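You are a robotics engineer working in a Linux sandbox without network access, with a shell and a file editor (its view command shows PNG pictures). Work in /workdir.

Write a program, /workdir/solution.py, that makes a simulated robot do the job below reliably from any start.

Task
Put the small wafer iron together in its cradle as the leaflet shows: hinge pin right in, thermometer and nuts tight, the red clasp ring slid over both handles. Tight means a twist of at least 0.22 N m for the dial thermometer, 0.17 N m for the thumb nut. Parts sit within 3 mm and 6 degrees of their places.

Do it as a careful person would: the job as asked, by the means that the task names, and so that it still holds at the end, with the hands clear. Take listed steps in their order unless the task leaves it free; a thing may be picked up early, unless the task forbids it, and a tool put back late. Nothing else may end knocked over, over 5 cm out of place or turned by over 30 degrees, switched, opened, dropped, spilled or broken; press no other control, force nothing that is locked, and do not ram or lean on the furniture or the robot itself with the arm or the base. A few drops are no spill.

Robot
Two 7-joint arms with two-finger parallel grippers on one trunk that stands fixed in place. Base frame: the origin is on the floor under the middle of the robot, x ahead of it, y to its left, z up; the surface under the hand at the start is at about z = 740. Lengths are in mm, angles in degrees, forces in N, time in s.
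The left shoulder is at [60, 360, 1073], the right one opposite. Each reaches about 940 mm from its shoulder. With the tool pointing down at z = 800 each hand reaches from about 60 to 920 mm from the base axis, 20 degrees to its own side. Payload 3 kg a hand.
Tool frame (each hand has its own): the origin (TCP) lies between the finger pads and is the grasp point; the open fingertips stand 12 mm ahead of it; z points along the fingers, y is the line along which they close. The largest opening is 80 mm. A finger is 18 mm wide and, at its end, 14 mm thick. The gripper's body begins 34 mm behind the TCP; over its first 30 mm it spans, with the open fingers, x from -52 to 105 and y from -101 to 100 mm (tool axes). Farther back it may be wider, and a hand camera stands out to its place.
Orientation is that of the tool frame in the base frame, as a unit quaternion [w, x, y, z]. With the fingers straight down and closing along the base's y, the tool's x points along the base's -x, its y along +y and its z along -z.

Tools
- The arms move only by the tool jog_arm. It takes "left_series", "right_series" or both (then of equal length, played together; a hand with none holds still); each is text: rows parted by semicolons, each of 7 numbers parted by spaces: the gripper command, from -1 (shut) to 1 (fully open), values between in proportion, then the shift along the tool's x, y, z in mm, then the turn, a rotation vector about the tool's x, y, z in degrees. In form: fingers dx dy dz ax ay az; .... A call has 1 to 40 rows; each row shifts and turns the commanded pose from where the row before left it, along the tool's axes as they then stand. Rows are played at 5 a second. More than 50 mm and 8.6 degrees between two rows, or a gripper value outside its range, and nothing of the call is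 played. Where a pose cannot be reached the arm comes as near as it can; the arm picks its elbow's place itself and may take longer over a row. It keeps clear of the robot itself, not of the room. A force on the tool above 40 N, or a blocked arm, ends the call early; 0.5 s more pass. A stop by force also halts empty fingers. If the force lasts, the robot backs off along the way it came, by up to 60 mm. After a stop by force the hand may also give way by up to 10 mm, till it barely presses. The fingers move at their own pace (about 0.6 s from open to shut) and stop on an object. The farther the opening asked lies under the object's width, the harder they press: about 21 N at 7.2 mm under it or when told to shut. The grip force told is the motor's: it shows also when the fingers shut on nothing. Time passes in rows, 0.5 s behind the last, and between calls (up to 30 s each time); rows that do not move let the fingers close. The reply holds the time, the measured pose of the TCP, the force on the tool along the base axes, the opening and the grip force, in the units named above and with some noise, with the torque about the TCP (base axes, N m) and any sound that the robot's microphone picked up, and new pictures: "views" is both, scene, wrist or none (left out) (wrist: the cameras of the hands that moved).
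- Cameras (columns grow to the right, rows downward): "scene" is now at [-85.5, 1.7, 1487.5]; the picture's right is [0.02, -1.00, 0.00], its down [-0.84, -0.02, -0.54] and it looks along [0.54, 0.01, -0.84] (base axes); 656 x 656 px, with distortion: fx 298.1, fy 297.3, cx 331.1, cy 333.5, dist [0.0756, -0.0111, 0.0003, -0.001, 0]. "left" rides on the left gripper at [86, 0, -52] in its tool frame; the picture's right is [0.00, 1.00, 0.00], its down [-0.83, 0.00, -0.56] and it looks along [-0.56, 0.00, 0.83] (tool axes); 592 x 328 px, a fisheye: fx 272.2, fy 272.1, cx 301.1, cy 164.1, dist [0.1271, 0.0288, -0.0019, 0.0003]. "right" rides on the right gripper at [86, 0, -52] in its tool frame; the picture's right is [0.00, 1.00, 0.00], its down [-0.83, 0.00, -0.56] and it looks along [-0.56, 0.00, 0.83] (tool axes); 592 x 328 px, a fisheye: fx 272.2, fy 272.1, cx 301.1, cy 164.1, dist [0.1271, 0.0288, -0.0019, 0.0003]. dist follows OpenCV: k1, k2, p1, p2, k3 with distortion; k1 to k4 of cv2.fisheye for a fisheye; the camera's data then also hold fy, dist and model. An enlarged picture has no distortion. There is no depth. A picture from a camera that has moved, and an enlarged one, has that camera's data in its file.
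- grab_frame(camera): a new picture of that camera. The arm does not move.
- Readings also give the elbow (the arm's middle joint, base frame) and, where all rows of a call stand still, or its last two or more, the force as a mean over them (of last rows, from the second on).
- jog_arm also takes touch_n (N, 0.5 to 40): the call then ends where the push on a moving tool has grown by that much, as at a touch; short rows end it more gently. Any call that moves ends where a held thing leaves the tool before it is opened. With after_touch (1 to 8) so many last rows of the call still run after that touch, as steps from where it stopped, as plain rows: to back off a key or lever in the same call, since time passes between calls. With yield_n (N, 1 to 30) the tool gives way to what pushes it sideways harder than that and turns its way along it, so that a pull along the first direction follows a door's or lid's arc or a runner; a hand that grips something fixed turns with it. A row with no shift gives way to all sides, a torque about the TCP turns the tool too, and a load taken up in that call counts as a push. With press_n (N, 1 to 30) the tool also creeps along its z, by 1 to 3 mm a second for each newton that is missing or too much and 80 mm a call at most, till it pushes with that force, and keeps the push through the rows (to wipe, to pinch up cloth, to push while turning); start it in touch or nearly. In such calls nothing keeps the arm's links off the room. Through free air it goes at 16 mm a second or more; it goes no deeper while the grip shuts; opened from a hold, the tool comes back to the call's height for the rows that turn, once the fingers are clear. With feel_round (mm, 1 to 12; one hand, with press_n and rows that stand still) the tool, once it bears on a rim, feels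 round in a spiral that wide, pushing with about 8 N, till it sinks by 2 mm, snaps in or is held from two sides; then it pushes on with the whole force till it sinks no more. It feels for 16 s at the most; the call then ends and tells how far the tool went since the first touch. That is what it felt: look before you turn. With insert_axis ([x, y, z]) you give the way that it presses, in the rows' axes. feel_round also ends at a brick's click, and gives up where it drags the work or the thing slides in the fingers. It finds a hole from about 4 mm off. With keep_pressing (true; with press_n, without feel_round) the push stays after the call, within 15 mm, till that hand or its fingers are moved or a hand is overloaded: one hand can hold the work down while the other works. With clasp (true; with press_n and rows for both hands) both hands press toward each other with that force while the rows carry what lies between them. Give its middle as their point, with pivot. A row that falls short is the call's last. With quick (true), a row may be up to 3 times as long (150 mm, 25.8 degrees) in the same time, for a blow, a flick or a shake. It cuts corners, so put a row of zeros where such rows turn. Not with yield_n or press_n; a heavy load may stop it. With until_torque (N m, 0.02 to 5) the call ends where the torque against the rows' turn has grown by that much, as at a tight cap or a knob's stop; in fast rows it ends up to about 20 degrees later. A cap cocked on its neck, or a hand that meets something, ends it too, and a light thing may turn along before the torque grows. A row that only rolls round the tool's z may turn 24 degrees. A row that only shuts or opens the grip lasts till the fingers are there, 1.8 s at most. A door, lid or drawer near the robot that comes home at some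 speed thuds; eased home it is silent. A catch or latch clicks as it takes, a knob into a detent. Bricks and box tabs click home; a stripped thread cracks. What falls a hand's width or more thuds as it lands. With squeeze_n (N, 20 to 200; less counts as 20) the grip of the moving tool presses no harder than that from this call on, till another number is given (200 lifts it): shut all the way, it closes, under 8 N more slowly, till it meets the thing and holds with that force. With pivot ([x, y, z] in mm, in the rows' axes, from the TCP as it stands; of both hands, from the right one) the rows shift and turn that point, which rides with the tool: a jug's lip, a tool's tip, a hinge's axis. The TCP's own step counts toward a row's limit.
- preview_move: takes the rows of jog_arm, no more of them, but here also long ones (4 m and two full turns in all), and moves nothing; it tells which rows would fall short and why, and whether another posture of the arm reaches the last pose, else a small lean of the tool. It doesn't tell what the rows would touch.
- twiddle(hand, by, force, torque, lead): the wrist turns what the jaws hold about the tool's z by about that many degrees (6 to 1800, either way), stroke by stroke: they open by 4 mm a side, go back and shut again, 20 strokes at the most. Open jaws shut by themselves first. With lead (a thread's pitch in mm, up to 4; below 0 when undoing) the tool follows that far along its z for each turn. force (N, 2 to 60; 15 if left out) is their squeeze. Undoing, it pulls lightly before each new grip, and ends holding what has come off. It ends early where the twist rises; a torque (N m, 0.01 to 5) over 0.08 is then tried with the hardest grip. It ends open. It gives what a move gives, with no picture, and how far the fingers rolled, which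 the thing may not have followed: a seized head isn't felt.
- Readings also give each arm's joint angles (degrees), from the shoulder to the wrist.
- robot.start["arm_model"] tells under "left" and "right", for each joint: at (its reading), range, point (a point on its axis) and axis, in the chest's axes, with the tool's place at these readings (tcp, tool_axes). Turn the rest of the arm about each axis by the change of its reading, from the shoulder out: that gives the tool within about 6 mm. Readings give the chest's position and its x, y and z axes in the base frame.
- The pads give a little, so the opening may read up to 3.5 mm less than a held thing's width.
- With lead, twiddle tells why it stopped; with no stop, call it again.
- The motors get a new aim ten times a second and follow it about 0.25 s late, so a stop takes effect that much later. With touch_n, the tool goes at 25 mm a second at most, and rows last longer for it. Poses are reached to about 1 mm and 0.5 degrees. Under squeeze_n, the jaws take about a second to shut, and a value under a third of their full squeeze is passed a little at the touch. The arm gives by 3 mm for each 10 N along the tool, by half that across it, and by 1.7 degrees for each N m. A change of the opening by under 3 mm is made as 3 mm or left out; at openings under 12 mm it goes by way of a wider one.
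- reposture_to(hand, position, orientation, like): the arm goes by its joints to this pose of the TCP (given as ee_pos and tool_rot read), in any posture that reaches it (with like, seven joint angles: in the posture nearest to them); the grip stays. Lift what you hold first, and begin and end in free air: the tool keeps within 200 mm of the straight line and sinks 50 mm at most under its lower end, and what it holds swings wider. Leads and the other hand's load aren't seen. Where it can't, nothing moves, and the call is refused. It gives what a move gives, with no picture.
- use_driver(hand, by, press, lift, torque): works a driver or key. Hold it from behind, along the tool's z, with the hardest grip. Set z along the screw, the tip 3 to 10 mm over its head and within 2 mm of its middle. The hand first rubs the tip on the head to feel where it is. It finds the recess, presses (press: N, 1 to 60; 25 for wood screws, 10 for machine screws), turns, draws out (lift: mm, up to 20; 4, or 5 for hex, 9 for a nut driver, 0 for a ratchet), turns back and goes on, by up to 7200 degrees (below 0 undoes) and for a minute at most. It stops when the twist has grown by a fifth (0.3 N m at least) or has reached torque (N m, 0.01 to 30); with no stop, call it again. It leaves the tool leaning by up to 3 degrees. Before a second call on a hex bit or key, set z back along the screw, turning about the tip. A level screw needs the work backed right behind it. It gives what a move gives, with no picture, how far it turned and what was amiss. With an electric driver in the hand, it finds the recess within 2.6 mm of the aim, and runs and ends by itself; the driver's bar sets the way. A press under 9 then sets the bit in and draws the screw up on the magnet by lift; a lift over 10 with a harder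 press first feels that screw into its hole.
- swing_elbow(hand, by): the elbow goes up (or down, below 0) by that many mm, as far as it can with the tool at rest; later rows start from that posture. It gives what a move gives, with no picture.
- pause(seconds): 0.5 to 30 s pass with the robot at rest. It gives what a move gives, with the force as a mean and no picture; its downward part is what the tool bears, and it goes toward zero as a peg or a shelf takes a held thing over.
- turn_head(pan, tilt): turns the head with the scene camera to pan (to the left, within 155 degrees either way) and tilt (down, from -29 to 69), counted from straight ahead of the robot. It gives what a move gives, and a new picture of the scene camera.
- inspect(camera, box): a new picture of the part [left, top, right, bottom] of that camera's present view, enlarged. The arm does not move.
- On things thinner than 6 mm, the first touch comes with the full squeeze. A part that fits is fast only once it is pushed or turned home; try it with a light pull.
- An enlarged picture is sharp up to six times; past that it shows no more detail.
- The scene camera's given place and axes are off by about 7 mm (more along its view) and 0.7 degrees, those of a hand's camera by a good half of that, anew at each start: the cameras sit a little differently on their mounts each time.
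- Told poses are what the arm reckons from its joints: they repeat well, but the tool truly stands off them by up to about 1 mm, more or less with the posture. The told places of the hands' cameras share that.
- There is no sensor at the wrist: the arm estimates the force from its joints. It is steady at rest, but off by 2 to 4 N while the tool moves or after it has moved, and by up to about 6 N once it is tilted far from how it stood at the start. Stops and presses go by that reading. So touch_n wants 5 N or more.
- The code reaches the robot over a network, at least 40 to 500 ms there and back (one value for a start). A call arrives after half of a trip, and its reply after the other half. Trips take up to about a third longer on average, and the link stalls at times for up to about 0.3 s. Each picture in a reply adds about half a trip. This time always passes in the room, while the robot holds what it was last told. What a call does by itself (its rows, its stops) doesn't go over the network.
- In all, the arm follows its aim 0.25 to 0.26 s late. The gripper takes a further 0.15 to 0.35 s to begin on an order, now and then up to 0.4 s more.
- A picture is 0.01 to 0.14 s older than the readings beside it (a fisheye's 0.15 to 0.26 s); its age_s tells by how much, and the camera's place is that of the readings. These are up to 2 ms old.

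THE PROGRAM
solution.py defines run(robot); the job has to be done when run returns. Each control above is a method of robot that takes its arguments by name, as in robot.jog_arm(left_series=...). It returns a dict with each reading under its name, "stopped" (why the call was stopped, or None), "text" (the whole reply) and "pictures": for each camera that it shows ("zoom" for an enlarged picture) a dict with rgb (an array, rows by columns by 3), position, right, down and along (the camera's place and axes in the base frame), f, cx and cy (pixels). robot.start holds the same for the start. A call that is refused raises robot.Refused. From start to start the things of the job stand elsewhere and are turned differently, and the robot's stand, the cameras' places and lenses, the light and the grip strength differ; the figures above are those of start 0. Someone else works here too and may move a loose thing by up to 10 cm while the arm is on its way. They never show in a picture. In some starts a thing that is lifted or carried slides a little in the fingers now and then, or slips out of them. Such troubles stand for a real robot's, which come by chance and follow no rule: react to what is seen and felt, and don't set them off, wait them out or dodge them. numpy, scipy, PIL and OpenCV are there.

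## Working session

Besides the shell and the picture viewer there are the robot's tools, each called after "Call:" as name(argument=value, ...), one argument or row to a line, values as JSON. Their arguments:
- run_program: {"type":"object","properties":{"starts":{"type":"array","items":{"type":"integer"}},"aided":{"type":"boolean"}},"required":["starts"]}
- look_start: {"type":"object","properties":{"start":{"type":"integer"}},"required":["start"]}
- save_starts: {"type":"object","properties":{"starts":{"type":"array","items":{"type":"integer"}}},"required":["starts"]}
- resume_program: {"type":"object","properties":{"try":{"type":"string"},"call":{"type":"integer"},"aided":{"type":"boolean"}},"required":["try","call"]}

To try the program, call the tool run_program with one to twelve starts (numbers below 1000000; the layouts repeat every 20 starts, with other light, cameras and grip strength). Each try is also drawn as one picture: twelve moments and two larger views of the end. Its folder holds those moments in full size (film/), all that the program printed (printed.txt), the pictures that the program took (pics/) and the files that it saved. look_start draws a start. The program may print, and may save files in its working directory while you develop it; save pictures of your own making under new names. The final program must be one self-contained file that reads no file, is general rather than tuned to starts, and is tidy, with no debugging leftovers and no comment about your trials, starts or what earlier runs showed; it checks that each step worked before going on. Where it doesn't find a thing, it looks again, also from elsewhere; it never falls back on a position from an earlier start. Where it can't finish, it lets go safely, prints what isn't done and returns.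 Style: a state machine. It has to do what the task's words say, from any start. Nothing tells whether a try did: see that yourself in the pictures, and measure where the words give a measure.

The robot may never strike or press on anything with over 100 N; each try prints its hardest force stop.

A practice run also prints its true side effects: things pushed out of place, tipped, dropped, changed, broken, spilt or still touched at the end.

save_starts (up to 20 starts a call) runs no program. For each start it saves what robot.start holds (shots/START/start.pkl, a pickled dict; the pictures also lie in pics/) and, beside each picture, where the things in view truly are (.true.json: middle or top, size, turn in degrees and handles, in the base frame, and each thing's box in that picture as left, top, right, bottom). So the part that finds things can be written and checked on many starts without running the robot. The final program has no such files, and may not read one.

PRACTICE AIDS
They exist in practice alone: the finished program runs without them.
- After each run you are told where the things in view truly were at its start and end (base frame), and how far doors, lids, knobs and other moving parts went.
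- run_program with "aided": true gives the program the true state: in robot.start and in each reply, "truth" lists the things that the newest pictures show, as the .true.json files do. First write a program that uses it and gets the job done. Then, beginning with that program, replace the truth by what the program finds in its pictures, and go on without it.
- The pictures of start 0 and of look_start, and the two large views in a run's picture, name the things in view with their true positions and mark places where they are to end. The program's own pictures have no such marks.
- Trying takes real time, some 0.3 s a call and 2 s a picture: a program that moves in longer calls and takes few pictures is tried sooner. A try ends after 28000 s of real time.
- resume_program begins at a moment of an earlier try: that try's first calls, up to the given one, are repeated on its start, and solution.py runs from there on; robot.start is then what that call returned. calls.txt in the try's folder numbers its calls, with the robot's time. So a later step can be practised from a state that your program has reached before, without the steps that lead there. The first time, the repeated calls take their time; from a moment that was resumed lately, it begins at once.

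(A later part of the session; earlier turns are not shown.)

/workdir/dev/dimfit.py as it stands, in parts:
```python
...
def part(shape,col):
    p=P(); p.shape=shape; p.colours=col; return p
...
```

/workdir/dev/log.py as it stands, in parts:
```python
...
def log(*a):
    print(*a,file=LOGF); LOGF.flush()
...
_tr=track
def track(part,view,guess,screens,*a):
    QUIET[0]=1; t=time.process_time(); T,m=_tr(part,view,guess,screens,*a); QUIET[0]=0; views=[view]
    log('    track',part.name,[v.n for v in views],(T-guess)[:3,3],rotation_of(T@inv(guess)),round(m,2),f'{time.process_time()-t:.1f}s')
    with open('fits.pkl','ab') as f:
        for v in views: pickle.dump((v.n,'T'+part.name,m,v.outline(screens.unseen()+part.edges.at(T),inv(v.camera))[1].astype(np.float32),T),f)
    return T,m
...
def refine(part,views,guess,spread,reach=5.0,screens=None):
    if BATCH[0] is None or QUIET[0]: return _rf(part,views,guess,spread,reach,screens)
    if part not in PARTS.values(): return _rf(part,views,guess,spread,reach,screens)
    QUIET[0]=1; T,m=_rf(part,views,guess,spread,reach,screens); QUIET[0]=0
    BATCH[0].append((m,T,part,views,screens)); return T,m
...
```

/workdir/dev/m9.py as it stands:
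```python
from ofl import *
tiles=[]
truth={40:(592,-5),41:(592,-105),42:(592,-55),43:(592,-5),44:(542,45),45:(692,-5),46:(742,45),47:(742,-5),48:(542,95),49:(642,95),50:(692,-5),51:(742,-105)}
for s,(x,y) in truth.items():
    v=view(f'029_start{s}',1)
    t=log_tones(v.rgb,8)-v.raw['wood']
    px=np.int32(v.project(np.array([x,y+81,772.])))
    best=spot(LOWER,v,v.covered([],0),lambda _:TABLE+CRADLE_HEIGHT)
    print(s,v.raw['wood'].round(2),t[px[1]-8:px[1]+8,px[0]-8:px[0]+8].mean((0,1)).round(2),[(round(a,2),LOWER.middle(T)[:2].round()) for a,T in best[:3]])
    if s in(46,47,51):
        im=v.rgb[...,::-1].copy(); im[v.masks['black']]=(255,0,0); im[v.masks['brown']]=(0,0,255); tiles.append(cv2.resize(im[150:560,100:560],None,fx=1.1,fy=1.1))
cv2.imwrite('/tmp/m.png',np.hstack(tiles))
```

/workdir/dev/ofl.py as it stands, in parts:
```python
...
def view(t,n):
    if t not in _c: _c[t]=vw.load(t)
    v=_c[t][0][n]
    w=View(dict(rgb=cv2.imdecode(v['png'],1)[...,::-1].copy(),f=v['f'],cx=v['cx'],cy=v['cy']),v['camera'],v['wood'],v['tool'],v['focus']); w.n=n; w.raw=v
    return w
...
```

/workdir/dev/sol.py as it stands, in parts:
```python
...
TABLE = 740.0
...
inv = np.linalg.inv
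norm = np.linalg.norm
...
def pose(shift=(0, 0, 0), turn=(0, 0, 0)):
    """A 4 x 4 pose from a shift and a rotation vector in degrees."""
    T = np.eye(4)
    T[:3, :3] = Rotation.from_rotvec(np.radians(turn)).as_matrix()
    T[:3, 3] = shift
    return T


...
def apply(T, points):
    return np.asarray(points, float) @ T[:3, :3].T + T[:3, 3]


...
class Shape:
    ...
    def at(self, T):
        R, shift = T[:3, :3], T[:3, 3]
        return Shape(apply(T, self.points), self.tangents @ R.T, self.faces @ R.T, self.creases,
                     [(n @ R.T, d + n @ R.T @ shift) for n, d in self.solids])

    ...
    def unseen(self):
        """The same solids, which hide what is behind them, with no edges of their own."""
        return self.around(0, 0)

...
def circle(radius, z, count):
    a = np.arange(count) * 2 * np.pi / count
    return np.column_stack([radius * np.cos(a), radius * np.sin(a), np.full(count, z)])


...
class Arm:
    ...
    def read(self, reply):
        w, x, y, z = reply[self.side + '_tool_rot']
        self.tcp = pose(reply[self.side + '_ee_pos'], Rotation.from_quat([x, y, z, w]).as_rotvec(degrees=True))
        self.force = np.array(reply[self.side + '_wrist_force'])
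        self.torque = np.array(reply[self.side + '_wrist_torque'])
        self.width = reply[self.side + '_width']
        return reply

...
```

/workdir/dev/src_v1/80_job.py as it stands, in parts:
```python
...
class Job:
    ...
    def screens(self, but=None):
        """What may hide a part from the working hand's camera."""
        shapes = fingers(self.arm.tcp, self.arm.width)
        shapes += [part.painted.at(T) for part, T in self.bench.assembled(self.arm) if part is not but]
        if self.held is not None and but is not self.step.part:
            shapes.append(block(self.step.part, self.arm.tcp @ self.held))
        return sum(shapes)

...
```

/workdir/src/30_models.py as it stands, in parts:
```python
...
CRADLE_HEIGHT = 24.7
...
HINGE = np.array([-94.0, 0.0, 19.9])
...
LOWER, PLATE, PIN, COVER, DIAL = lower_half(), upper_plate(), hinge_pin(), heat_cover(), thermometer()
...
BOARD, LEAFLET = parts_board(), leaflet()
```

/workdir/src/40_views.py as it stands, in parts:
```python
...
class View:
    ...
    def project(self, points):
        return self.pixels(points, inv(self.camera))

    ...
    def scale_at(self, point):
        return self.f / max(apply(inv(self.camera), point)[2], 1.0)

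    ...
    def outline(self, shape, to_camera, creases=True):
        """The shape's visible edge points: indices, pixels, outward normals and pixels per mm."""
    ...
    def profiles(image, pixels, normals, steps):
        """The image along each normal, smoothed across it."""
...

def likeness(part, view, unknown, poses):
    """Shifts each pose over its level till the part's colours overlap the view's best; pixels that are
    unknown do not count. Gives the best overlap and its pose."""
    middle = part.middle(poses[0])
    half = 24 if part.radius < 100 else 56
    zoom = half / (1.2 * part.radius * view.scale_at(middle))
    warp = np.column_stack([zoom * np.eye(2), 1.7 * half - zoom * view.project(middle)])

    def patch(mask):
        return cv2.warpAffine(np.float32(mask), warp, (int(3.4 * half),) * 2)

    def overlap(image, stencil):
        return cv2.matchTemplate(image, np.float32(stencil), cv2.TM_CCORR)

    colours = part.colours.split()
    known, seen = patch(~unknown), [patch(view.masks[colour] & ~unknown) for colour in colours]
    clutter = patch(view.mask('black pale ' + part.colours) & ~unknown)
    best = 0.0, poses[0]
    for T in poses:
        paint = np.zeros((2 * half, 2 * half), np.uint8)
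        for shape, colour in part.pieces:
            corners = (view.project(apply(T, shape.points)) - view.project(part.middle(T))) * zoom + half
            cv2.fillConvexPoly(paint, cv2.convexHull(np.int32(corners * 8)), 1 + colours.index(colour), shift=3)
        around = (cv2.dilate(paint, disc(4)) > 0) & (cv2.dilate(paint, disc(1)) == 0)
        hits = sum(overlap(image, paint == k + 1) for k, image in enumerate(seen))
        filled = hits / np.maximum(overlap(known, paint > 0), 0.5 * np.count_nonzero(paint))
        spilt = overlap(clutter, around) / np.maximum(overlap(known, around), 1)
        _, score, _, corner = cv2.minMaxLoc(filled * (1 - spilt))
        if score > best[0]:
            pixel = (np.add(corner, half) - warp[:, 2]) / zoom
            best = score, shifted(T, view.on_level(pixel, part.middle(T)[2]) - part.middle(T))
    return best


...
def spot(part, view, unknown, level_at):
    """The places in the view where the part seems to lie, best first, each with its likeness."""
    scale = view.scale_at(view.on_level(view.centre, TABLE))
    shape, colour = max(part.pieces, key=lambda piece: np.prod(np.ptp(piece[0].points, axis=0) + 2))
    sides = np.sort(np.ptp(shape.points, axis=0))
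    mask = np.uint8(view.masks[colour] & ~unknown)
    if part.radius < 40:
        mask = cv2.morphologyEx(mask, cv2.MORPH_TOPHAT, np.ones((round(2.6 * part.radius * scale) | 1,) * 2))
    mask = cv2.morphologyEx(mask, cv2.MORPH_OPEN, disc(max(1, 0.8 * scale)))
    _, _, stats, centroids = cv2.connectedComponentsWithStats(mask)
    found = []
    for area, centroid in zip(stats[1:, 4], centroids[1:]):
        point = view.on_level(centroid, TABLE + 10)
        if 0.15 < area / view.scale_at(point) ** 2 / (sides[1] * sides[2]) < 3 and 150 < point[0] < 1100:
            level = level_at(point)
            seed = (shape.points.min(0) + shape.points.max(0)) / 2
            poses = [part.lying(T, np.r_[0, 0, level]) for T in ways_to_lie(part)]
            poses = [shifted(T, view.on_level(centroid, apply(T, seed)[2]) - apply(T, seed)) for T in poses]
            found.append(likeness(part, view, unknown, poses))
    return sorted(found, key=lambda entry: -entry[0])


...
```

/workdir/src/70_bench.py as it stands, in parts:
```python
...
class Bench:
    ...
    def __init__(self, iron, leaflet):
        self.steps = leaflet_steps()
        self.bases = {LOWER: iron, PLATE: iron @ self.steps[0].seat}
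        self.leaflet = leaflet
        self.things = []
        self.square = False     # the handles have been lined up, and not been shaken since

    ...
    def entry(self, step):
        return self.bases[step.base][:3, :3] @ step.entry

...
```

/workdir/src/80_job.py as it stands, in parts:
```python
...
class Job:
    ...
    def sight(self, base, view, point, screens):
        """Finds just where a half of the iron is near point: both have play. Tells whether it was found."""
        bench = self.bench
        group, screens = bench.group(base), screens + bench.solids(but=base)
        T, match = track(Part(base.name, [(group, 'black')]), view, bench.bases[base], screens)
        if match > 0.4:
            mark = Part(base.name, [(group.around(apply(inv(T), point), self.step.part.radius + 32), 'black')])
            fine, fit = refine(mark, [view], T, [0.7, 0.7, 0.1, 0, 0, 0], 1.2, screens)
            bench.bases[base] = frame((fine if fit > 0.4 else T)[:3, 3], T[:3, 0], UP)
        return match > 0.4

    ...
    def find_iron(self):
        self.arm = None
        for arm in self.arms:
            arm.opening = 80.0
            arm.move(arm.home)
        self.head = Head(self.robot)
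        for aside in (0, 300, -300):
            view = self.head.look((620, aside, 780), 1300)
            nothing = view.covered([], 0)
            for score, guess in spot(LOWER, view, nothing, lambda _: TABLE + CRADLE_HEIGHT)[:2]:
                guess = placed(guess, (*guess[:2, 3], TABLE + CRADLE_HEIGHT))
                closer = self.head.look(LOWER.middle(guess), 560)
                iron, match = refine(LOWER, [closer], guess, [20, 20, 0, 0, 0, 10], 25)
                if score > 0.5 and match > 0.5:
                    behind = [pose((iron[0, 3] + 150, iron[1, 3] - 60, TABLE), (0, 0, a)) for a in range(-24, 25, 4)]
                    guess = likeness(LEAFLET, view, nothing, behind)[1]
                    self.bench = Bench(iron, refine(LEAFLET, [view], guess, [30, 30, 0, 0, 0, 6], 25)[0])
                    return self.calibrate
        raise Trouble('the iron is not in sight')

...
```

```bash
cd /workdir; nproc; free -g | head -2; cat dev/p1.py; python3 - <<'EOF'
def sub(f,a,b):
    s=open(f).read(); assert s.count(a)==1,(f,a,s.count(a)); open(f,'w').write(s.replace(a,b))
# a
sub('src/40_views.py','''def likeness(part, view, unknown, poses):
    """Shifts each pose over its level till the part's colours overlap the view's best; pixels that are
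    unknown do not count. Gives the best overlap and its pose."""
    middle = part.middle(poses[0])
    half = 24 if part.radius < 100 else 56
    zoom = half / (1.2 * part.radius * view.scale_at(middle))
    warp = np.column_stack([zoom * np.eye(2), 1.7 * half - zoom * view.project(middle)])

    def patch(mask):
        return cv2.warpAffine(np.float32(mask), warp, (int(3.4 * half),) * 2)
''','''def likeness(part, view, unknown, poses, play):
    """Shifts each pose over its level, by about play mm at most, till the part's colours overlap the view's
    best; pixels that are unknown do not count. Gives the best overlap and its pose."""
    middle = np.mean([part.middle(T) for T in poses], 0)
    half = 24 if part.radius < 100 else 56
    zoom = half / (1.2 * part.radius * view.scale_at(middle))
    warp = np.column_stack([zoom * np.eye(2), 1.8 * half - zoom * view.project(middle)])

    def patch(mask):
        return cv2.warpAffine(np.float32(mask), warp, (int(3.6 * half),) * 2)
''')
sub('src/40_views.py','''        _, score, _, corner = cv2.minMaxLoc(filled * (1 - spilt))
''','''        start = zoom * view.project(part.middle(T)) + warp[:, 2] - half
        allowed = cv2.circle(np.zeros(filled.shape, np.uint8), np.int32(start.round()).tolist(),
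                             round(play * half / 1.2 / part.radius), 1, -1)
        _, score, _, corner = cv2.minMaxLoc(filled * (1 - spilt) * allowed)
''')
sub('src/40_views.py','likeness(part, view, unknown, poses))','likeness(part, view, unknown, poses, 25))')
sub('src/80_job.py','lambda _: TABLE + CRADLE_HEIGHT)[:2]:','lambda _: TABLE + CRADLE_HEIGHT)[:3]:')
sub('src/80_job.py','if score > 0.5 and match > 0.5:','if score > 0.4 and match > 0.5:')
sub('src/80_job.py','likeness(LEAFLET, view, nothing, behind)[1]','likeness(LEAFLET, view, nothing, behind, 200)[1]')
# d track
s=open('src/40_views.py').read(); i=s.index('def track(')
s=s[:i]+'''def track(part, view, centred, last, screens):
    """Like refine, for a half of the iron, which is mostly hidden. It may have slid and swung within its
    play round the pose centred, but is most likely where it was last."""
    shape = screens.unseen() + part.edges.at(last)
    index, _, normals, scale = view.outline(shape, inv(view.camera))
    if len(index) < 20:
        return last, 0.0
    points, across = apply(inv(last), shape.points[index]), np.array([-0.6, 0.6]) * np.median(scale)

    def contrast(x, y, swing):
        T = centred @ pose(HINGE + (x, y, 0), (0, 0, np.degrees(swing / 300))) @ pose(-HINGE)
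        moved = apply(T, points)
        sides = view.profiles(view.tones, view.project(moved), normals, across)
        likely = 1 - norm(moved - shape.points[index], axis=1).mean() / 150
        return np.minimum(norm(sides[:, 0] - sides[:, 1], axis=1), 0.25).mean() * likely, T

    most = 8 if part.name == LOWER.name else 16
    shifts = itertools.product(range(-3, 4), range(-4, 5), range(-most, most + 1))
    best = max(itertools.starmap(contrast, shifts), key=lambda entry: entry[0])[1]
    return refine(part, [view], best, [1, 1, 0.5, 0.1, 0.1, 0.3], 1.5, screens)
'''
open('src/40_views.py','w').write(s)
sub('src/80_job.py',"view, bench.bases[base], screens)","view, bench.centred[base], bench.bases[base],\n                         screens)")
sub('src/70_bench.py','''        self.bases = {LOWER: iron, PLATE: iron @ self.steps[0].seat}
''','''        self.centred = {LOWER: iron, PLATE: iron @ self.steps[0].seat}
        self.bases = dict(self.centred)     # the two halves, which move about within their play
''')
sub('dev/log.py','def track(part,view,guess,screens,*a):\n    QUIET[0]=1; t=time.process_time(); T,m=_tr(part,view,guess,screens,*a)','def track(part,view,guess,last,screens):\n    QUIET[0]=1; t=time.process_time(); T,m=_tr(part,view,guess,last,screens)')
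EOF
dev/build.sh; cd dev; python3 m9.py | cut -c1-150
```

```text
2
               total        used        free      shared  buff/cache   available
Mem:               3           0           3           0           0           3
import sys,json; sys.path.insert(0,'/workdir/dev')
from ofl import *
NAMES={'upper baking plate':PLATE,'hinge pin':PIN,'clasp ring':RING,'heat spacer':SPACER,'thumb nut':NUT,'iron parts board':BOARD,'heat cover':COVER,'handle grip':GRIP,'dial thermometer':DIAL}
def truth_job(s):
    T=json.load(open(f'/workdir/shots/{s}/pics/000_scene.true.json'))['things']
    class R: start=pickle.load(open(f'/workdir/shots/{s}/start.pkl','rb'))
    job=Job(R); g={t['name']:t for t in T}
    c=g['small iron lower half']['centre']; iron=pose((c[0],c[1]+81,TABLE+CRADLE_HEIGHT),(0,0,-90))
    l=g.get('leaflet',dict(centre=[c[0]+240,c[1],0],yaw=-90)); L=pose((0,0,0),(0,0,l['yaw']+90)); L=placed(L,np.r_[l['centre'][:2],TABLE]-L[:3,0]*96)
    job.bench=b=Bench(iron,L)
    for t in T:
        p=NAMES.get(t['name'])
        if not p: continue
        R0=pose(turn=(0,0,t['yaw']))
        if p is PLATE: R0=R0
        if p is PIN: R0=pose(turn=(0,0,t['yaw']+90))@p.rests[0]
        if p is RING: R0=R0@(p.rests[1] if t['tilt']<45 else p.rests[0])
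        P=p.lying(R0,np.r_[t['centre'][:2],max(740,t['foot_top_z'][0])])
        if p in(NUT,SPACER) and t['tilt']>5:
            B=[x for x in T if x['name']=='iron parts board'][0]; BT=pose((*B['centre'][:2],740),(0,0,B['yaw']))
            q=apply(inv(BT),t['centre']); k=np.argmax(abs(q[:2])-BOARD.high[:2]); out=BT[:3,k]*np.sign(q[k])
            P=pose(turn=np.cross(UP,out)*t['tilt']); P=shifted(P,np.array(t['centre'])-p.middle(P))
        b.things.append(Thing(p,steadied(p,P) if p is not BOARD else P,1.0))
    for a in job.arms: a.aim=a.tcp=a.home
    return job
if __name__=='__main__':
  for s in map(int,sys.argv[1:]):
    job=truth_job(s); b=job.bench; out=[]
    for step in b.steps:
        t0=time.time()
        while True:
            e=next(b.hemmed_in(job.arms),None)
            if not e: break
            job.step,job.thing=e; p=job.plan_to_table(); b.forget(job.thing); b.things.append(Thing(e[0].part,job.spot,1))
            out.append(f'EARLY {e[0].part.name} {p.arm.side[0]}{p.price:.0f} sw{yaw_and_swing(p.take)[1][1]:.0f} yaw{yaw_and_swing(p.take)[0]:.0f}->{job.spot[:2,3].round()}')
        job.step=step
        if not b.loose(step.part): out.append(f'{step.part.name}:UNSEEN'); step.done=True; continue
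        job.thing=th=b.loose(step.part)[0]; tag=''
        p=job.plan_to_seat(th.pose)
        if not p:
            try: p=job.plan_to_table(); tag='RELAY'
            except Trouble: tag='NONE'
        b.forget(th)
        if p:
            sh=way_out(apply(th.pose,step.part.cloud),b.cloud())
            if norm(sh): tag+=f'out{sh[:2].round()}'
        out.append(f'{step.part.name.split()[-1][:5]}:{p.arm.side[0] if p else ""}{p.price if p else 0:.0f}{tag}'+(f'({time.time()-t0:.0f}s)' if time.time()-t0>4 else ''))
        if step.part is RING:
            cloud=b.cloud(); cloud=cloud[norm(cloud-apply(b.bases[LOWER],(256,0,12)),axis=1)>26]
            out.append(str([(a.side[0],round(f[0]+h.price,1)) for a in job.arms for h in HOLDS[LOWER] for f in [stance(a,LOWER,b.bases[LOWER],h,46,cloud)] if f]).replace('np.float64',''))
        step.done=True
    print(s,*out,flush=True)
40 [4.93 0.59 0.21] [-1.14 -0.23 -0.06] [(0.73, array([572.,  -1.])), (0.56, array([367., 245.]))]
41 [4.86 0.64 0.23] [-1.09 -0.24 -0.08] [(0.68, array([ 569., -109.])), (0.51, array([374., 152.]))]
42 [4.95 0.71 0.25] [-1.11 -0.25 -0.07] [(0.66, array([573., -46.])), (0.52, array([376.,  78.]))]
43 [4.79 0.65 0.24] [-1.19 -0.24 -0.08] [(0.7, array([583.,  -6.])), (0.52, array([399., 144.]))]
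44 [4.81 0.58 0.24] [-1.13 -0.25 -0.08] [(0.71, array([514.,  42.])), (0.55, array([300., 416.]))]
45 [4.88 0.62 0.22] [-1.12 -0.22 -0.05] [(0.62, array([670.,   8.])), (0.56, array([476., 123.]))]
46 [4.95 0.63 0.2 ] [-1.09 -0.25 -0.07] [(0.6, array([700.,  42.])), (0.47, array([505., 179.]))]
47 [4.68 0.62 0.21] [-1.1  -0.24 -0.07] [(0.63, array([693.,   9.])), (0.5, array([582., 207.]))]
48 [4.99 0.53 0.18] [-1.1  -0.23 -0.07] [(0.62, array([508.,  93.])), (0.53, array([322., 221.])), (0.28, array([517.,  64.]))]
49 [4.95 0.6  0.2 ] [-1.13 -0.23 -0.06] [(0.64, array([614.,  80.])), (0.54, array([399., 470.]))]
50 [4.83 0.57 0.19] [-1.1  -0.27 -0.08] [(0.7, array([665., -16.])), (0.51, array([479., 127.]))]
51 [4.88 0.44 0.14] [-1.08 -0.26 -0.08] [(0.65, array([709., -90.])), (0.51, array([482., -15.]))]
```

```bash
cd /workdir && ls && ls src dev && wc -l src/*.py && cat src/10_geometry.py src/20_shapes.py
```

```text
dev
pics
runs
shots
solution.py
src
start0
dev:
_resume.py
around.sh
ba.py
build.sh
cal.pkl
d1.py
dimfit.py
dm.py
e1.py
e2.py
e3.py
e4.py
e5.py
explib.py
f1.py
f2.py
f3.py
fit0.py
g1.py
g2.py
g3.py
h1.py
lg.sh
log.py
lower.pkl
m10.py
m5.py
m6.py
m7.py
m8.py
m9.py
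mont.py
off.py
ofl.py
p1.py
resume.sh
sol.py
src_v1
t1.py
t2.py
t3.py
t4.py
t5.py
t6.py
vw.py

src:
10_geometry.py
20_shapes.py
30_models.py
40_views.py
50_arm.py
60_plans.py
70_bench.py
80_job.py
  100 src/10_geometry.py
  116 src/20_shapes.py
  151 src/30_models.py
  273 src/40_views.py
  173 src/50_arm.py
  153 src/60_plans.py
  109 src/70_bench.py
  545 src/80_job.py
 1620 total
"""Puts the small wafer iron together in its cradle, in the order of its leaflet.

Every part has a model of its edges and colours. The head camera finds the parts roughly and the hand cameras
measure them, on the table, in the fingers and on the iron. A state machine (class Job) fetches one part after
the other, feels it home, screws it tight where the leaflet asks for that, and looks whether it sits right.
Lengths are in mm and angles in degrees; poses are 4 x 4 matrices, in the base frame unless said otherwise.
"""
import collections
import contextlib
import itertools

import cv2
import numpy as np
from scipy.spatial import KDTree
from scipy.spatial.transform import Rotation

TABLE = 740.0
UP = np.array([0.0, 0.0, 1.0])
inv = np.linalg.inv
norm = np.linalg.norm


# ---------------------------------------------------------------- geometry

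def unit(v):
    v = np.asarray(v, float)
    return v / np.maximum(norm(v, axis=-1, keepdims=True), 1e-12)


def pose(shift=(0, 0, 0), turn=(0, 0, 0)):
    """A 4 x 4 pose from a shift and a rotation vector in degrees."""
    T = np.eye(4)
    T[:3, :3] = Rotation.from_rotvec(np.radians(turn)).as_matrix()
    T[:3, 3] = shift
    return T


def frame(origin, x, z):
    """The pose at origin whose z axis is z and whose x axis lies nearest to x."""
    T = pose(origin)
    z = unit(z)
    y = unit(np.cross(z, x))
    T[:3, :3] = np.column_stack([np.cross(y, z), y, z])
    return T


def apply(T, points):
    return np.asarray(points, float) @ T[:3, :3].T + T[:3, 3]


def placed(T, origin):
    """T's orientation at another origin."""
    T = T.copy()
    T[:3, 3] = origin
    return T


def shifted(T, shift):
    return placed(T, T[:3, 3] + shift)


def raised(T, by):
    return shifted(T, by * UP)


def nudged(T, twist):
    """T shifted and turned about its own origin, both along the parent's axes."""
    return placed(pose(turn=twist[3:]) @ T, T[:3, 3] + twist[:3])


def rotation_of(T):
    return np.degrees(Rotation.from_matrix(T[:3, :3]).as_rotvec())


def angle_between(a, b):
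    return np.degrees(np.arccos(np.clip(unit(a) @ unit(b), -1, 1)))


def bearing(v):
    return np.degrees(np.arctan2(v[1], v[0]))


def heading(degrees):
    return np.array([np.cos(np.radians(degrees)), np.sin(np.radians(degrees)), 0.0])


def wrap(degrees):
    return (degrees + 180) % 360 - 180


def hand_pose(origin, yaw=0.0, lean=0.0):
    """Fingers down. At yaw 0 the camera is on the robot's side; a positive lean lifts it."""
    return pose(origin, (0, 0, yaw)) @ pose(turn=(0, 180 + lean, 0))


def yaw_and_swing(T):
    """Splits a tool's orientation into a yaw and the tilt that follows it."""
    x, y, z, w = Rotation.from_matrix(T[:3, :3] @ np.diag([-1, 1, -1])).as_quat()
    yaw = 2 * np.degrees(np.arctan2(z, w))
    return wrap(yaw), rotation_of(inv(hand_pose((0, 0, 0), yaw)) @ T)


# ---------------------------------------------------------------- shapes

class Shape:
    """Points along a thing's edges, each with its tangent and the normals of the two faces that
    meet there, and the convex solids (as half spaces) that the thing is made of."""

    def __init__(self, points, tangents, faces, creases, solids=()):
        self.points, self.tangents, self.faces, self.creases = points, tangents, faces, creases
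        self.solids = list(solids)

    def __add__(self, other):
        return Shape(np.concatenate([self.points, other.points]),
                     np.concatenate([self.tangents, other.tangents]),
                     np.concatenate([self.faces, other.faces]),
                     np.concatenate([self.creases, other.creases]), self.solids + other.solids)

    def at(self, T):
        R, shift = T[:3, :3], T[:3, 3]
        return Shape(apply(T, self.points), self.tangents @ R.T, self.faces @ R.T, self.creases,
                     [(n @ R.T, d + n @ R.T @ shift) for n, d in self.solids])

    def __radd__(self, zero):
        return self

    def around(self, point, distance):
        """The same solids with only those edges that lie within distance of point."""
        kept = norm(self.points - point, axis=1) < distance
        return Shape(self.points[kept], self.tangents[kept], self.faces[kept], self.creases[kept], self.solids)

    def unseen(self):
        """The same solids, which hide what is behind them, with no edges of their own."""
        return self.around(0, 0)

    def bare(self):
        """The same edges with no solids, so that those inside holes show."""
        return Shape(self.points, self.tangents, self.faces, self.creases)

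    def hides(self, points, eye):
        hidden = np.zeros(len(points), bool)
        for normals, offsets in self.solids:
            outside = points @ normals.T - offsets + 0.15
            rate = (eye - points) @ normals.T
            crossing = -outside / np.where(abs(rate) < 1e-9, 1e-9, rate)
            hidden |= (np.where(rate <= -1e-9, crossing, 0).max(1, initial=0)
                       < np.where(rate > -1e-9, crossing, 1).min(1, initial=1))
        return hidden

    def visible(self, eye, creases=True):
        """Indices of the edge points that show from eye as an outline or, if asked for, a crease."""
        facing = np.einsum('nkj,nj->nk', self.faces, eye - self.points) > 0
        index = np.flatnonzero((facing[:, 0] != facing[:, 1]) | (facing.all(1) & self.creases & creases))
        return index[~self.hides(self.points[index], eye)]


def loft(rings, pitch, creases=()):
    """A convex solid through level rings of corners, sampled about every pitch mm."""
    V = np.array(rings, float)
    W = np.roll(V, -1, 1)
    side = unit(np.cross(W[:-1] - V[:-1] + W[1:] - V[1:], V[1:] - V[:-1]))
    cap = np.broadcast_to(UP, V[:1].shape)
    layers = np.concatenate([-cap, side, cap])
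    edges = []
    for k, i in np.ndindex(V.shape[:2]):
        edges.append((V[k, i], W[k, i], layers[k, i], layers[k + 1, i], k in creases))
        if k + 1 < len(V):
            edges.append((V[k, i], V[k + 1, i], side[k, i - 1], side[k, i], False))
    samples = []
    for a, b, first, second, crease in edges:
        count = max(1, round(norm(b - a) / pitch))
        samples += [(a + (b - a) * (j + 0.5) / count, unit(b - a), (first, second), crease)
                    for j in range(count)]
    normals = np.concatenate([side.reshape(-1, 3), [-UP, UP]])
    offsets = np.r_[(side * V[:-1]).sum(2).ravel(), -V[0, 0, 2], V[-1, 0, 2]]
    return Shape(*map(np.array, zip(*samples)), [(normals, offsets)])


def circle(radius, z, count):
    a = np.arange(count) * 2 * np.pi / count
    return np.column_stack([radius * np.cos(a), radius * np.sin(a), np.full(count, z)])


def lathe(profile, pitch, creases=()):
    """A turned solid from (radius, z) pairs."""
    count = int(np.clip(2 * np.pi * max(r for r, _ in profile) / pitch, 16, 96))
    swell = 1 / np.cos(np.pi / count)
    return loft([circle(r * swell, z, count) for r, z in profile], pitch, creases)


def prism(outline, z0, z1, pitch, creases=()):
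    return loft([[(x, y, z) for x, y in outline] for z in (z0, z1)], pitch, creases)


def box(x0, x1, y0, y1, z0, z1, pitch=3.0, creases=()):
    return prism([(x0, y0), (x1, y0), (x1, y1), (x0, y1)], z0, z1, pitch, creases)


def rounded(x0, x1, half, r):
    corners = [(x1 - r, r - half), (x1 - r, half - r), (x0 + r, half - r), (x0 + r, r - half)]
    return [corner + r * heading(90 * (k - 1) + a)[:2]
            for k, corner in enumerate(corners) for a in (0, 30, 60, 90)]


def marks(corners, pitch, facing=1):
    """A closed line that shows on a level face, such as the mouth of a hole."""
    corners = np.array(corners, float)
    samples = [(a + (b - a) * (j + 0.5) / count, unit(b - a))
               for a, b in zip(corners, np.roll(corners, -1, 0))
               for count in [round(norm(b - a) / pitch)] for j in range(count)]
    return Shape(*map(np.array, zip(*samples)), np.tile(facing * UP, (len(samples), 2, 1)),
                 np.ones(len(samples), bool))


def rim(radius, z, facing=1, count=24):
    return marks(circle(radius / np.cos(np.pi / count), z, count), 2 * np.pi * radius / count, facing)
```

```bash
cd /workdir && cat src/30_models.py
```

```text
# ---------------------------------------------------------------- the things of the job

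def spins(step):
    return [pose(turn=(0, 0, a)) for a in range(0, 360, step)]


def either_way_up(twins, height):
    return twins + [pose((0, 0, height), (180, 0, 0)) @ twin for twin in twins]


class Part:
    """A kind of thing: its convex pieces with their colours, the edges that show on it, the turns
    with which it can rest on a level top, and its twins, the poses that map it onto itself."""

    def __init__(self, name, pieces, edges=None, hull=(), rests=((0, 0, 0),), twins=(np.eye(4),)):
        self.name, self.pieces, self.twins = name, pieces, twins
        self.round = len(twins) > 4
        self.rests = [pose(turn=turn) for turn in rests]
        self.painted = sum(shape for shape, _ in pieces)
        self.edges = edges or self.painted
        self.solid = (self.painted + edges if edges else self.painted).unseen()
        self.colours = ' '.join(sorted({colour for _, colour in pieces}))
        self.cloud = np.concatenate([self.edges.points, *hull])
        self.low, self.high = self.cloud.min(0), self.cloud.max(0)
        self.centre = (self.low + self.high) / 2
        self.radius = norm(self.cloud - self.centre, axis=1).max()

    def middle(self, T):
        return apply(T, self.centre)

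    def foot(self, T):
        return apply(T, self.cloud)[:, 2].min()

    def lying(self, orientation, spot):
        """The pose with that orientation in which the part lies on spot."""
        T = shifted(orientation, spot - self.middle(orientation))
        return raised(T, spot[2] - self.foot(T))

    def hulls(self, T):
        return [apply(T, shape.points) for shape, _ in self.pieces]


# The iron's frame has its origin under the middle of the lower half, x along the handles, z up.
# The plate's frame lies the same way under the plate. All other parts have z along their hole or shaft.
CRADLE_HEIGHT = 24.7
BOARD_HEIGHT = 8.0
HINGE = np.array([-94.0, 0.0, 19.9])
STUDS = (145.0, 205.0)


def tongue(half, z0, z1):
    return prism([(234, -half), (259, -half), (265.6, -5.2), (265.6, 5.2), (259, half), (234, half)], z0, z1, 2.5)


def cradle():
    shape = box(-82, 80, -82, 82, -CRADLE_HEIGHT, 0) + box(80, 203, -29, 29, -CRADLE_HEIGHT, 0)
    for a in (45, 135, 225, 315):
        shape += box(72, 83, -15, 15, 0, 9).at(pose(turn=(0, 0, a)))
    return shape + box(163, 193, 14.5, 26, 0, 8) + box(163, 193, -26, -14.5, 0, 8)


def lower_half():
    lug = lathe([(7.9, 14), (8.9, 15), (8.9, 21.1), (7.9, 22.1)], 2)
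    sleeve = loft([[(x, y, z) for x, y in rounded(119.5 + i, 234.5 - i, 14 - i, 3.2 - i)]
                   for i, z in [(2.5, 0), (0.7, 0.7), (0, 2.5), (0, 10.2), (0.7, 12), (2.5, 12.7)]], 4)
    black = [lathe([(71.6, 2.5), (71.6, 12.6)], 4.5, creases=[1]), box(-104.3, -66, -22, 22, 0, 7, 2.5),
             lug.at(pose(HINGE, (90, 0, 0))), lug.at(pose(HINGE, (-90, 0, 0))), tongue(7.4, 3.1, 11.2), sleeve]
    bar = box(66, 120, -11, 11, 6, 9.5)
    return Part('lower half', [(bar, 'pale')] + [(shape, 'black') for shape in black],
                sum(black) + bar + rim(66.8, 12.6, count=48) + cradle().unseen(), hull=[cradle().points])


def upper_plate():
    knuckle = lathe([(7, -13), (8, -12), (8, 12), (7, 13)], 2).at(pose((-94, 0, 8.5), (90, 0, 0)))
    black = [lathe([(71.2, 1), (71.2, 11), (69.7, 12.5)], 4.5), box(-87, -66, -12.2, 12.2, 5.5, 12.4, 2.5), knuckle]
    stud = lathe([(2.9, 12.3), (2.9, 49.5), (1.8, 51)], 2)
    pale = [box(70, 234.4, -11, 11, 11.8, 12.3), tongue(7.9, 11.8, 12.3),
            lathe([(11.1, 12.5), (11.1, 31.6), (9.1, 33.7)], 2, creases=[0, 1]),
            lathe([(2.9, 33.7), (2.9, 44), (1.8, 45.5)], 2)] + [stud.at(pose((x, 0, 0))) for x in STUDS]
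    return Part('upper plate', [(shape, 'black') for shape in black] + [(shape, 'pale') for shape in pale],
                hull=[circle(66, 0, 48)])


def hinge_pin():
    shaft, point = lathe([(2.45, 17.9), (2.45, 65.8)], 4), lathe([(2.45, 65.8), (1, 69.9)], 0.4)
    head = lathe([(6.9, 0), (7.85, 1), (7.85, 16.9), (6.9, 17.9)], 2, creases=[0])
    return Part('hinge pin', [(shaft + point, 'pale'), (head, 'brass')], rests=[(0, 90, 0), (0, 96, 0)],
                twins=spins(15))


def heat_cover():
    sheet, hub = lathe([(68.2, 2.5), (68.2, 4)], 5), lathe([(16.2, 8.4), (16.2, 20.8)], 2.5)
    mouth = lathe([(16.2, 8.4), (16.2, 22.4)], 2.5, creases=[1]).bare() + rim(11.45, 22.4, count=32)
    return Part('heat cover', [(sheet, 'pale'), (hub, 'pale')], sheet + hub.unseen() + mouth,
                hull=[circle(16, 0, 24)], twins=spins(15))


def thermometer():
    face = lathe([(21, 21.3), (20.3, 24)], 2.5, creases=[1])
    return Part('thermometer', [(face, 'pale')], face + rim(18.35, 24, count=40),
                hull=[circle(15, 0, 32), circle(21.5, 11, 48)], twins=spins(15))


def spacer():
    body = lathe([(7.8, 0), (8.4, 0.6), (8.4, 9.4), (7.8, 10)], 1.5, creases=[0, 3])
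    return Part('spacer', [(body, 'pale')], body.bare() + rim(3.55, 9) + rim(3.55, 1, -1),
                rests=[(0, 0, 0), (0, 90, 0)], twins=either_way_up(spins(15), 10))


def handle_grip():
    outline = rounded(-53.5, 53.5, 14.8, 8.2)
    holes = sum(rim(3.6, 12.5).at(pose((x, 0, 0))) for x in (-30, 30))
    edges = prism(outline, 0.6, 13.4, 3, creases=[1]).bare() + holes + prism(outline, 0.6, 9, 50).unseen()
    return Part('handle grip', [(prism(outline, 9, 13.4, 3), 'black')], edges, hull=[circle(14, 0, 8)],
                twins=spins(180))


def thumb_nut():
    body = lathe([(10.4, 0), (11.3, 1.4), (11.3, 10.6), (10.4, 12)], 1.8, creases=[0, 3])
    return Part('thumb nut', [(body, 'brass')], body + rim(3.2, 12) + rim(3.2, 0, -1),
                rests=[(0, 0, 0), (0, 90, 0)], twins=either_way_up(spins(15), 12))


def clasp_ring():
    walls = [box(-13.3, 13.3, -11.7, -8.9, -6.65, 6.65), box(-13.3, -10.85, -8.9, 8.9, -6.65, 6.65)]
    mouth = marks([(x, y, 6.65) for x, y in rounded(-10.85, 10.85, 8.9, 0.1)], 1.5)
    outside = box(-13.3, 13.3, -11.7, 11.7, -6.65, 6.65, 1.5, creases=[0, 1]).bare()
    return Part('clasp ring', [(wall.at(T), 'red') for wall in walls for T in spins(180)],
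                outside + mouth + mouth.at(pose(turn=(180, 0, 0))),
                rests=[(0, 0, 0), (0, 90, 0), (90, 0, 0)], twins=either_way_up(spins(180), 0))


def parts_board():
    top = [(x, y, BOARD_HEIGHT) for x in range(-102, 105, 6) for y in range(-72, 75, 6)]
    return Part('parts board', [(box(-105, 105, -75, 75, 0, BOARD_HEIGHT, 4), 'brown')], hull=[top],
                twins=spins(180))


def leaflet():
    """Its frame lies under the middle of the lower edge, with x to the back."""
    slope = pose(turn=(0, 27, 0))
    face = apply(slope, [(0, y, z) for y in range(-210, 211, 12) for z in range(0, 297, 12)])
    stand = [(x, y, z) for x in range(0, 200, 12) for y in (-210, 210) for z in range(0, min(2 * x, 265) + 1, 12)]
    return Part('leaflet', [(box(0, 2, -210, 210, 0, 297, 8).at(slope), 'pale')], hull=[face, stand])


LOWER, PLATE, PIN, COVER, DIAL = lower_half(), upper_plate(), hinge_pin(), heat_cover(), thermometer()
SPACER, GRIP, NUT, RING = spacer(), handle_grip(), thumb_nut(), clasp_ring()
BOARD, LEAFLET = parts_board(), leaflet()
```

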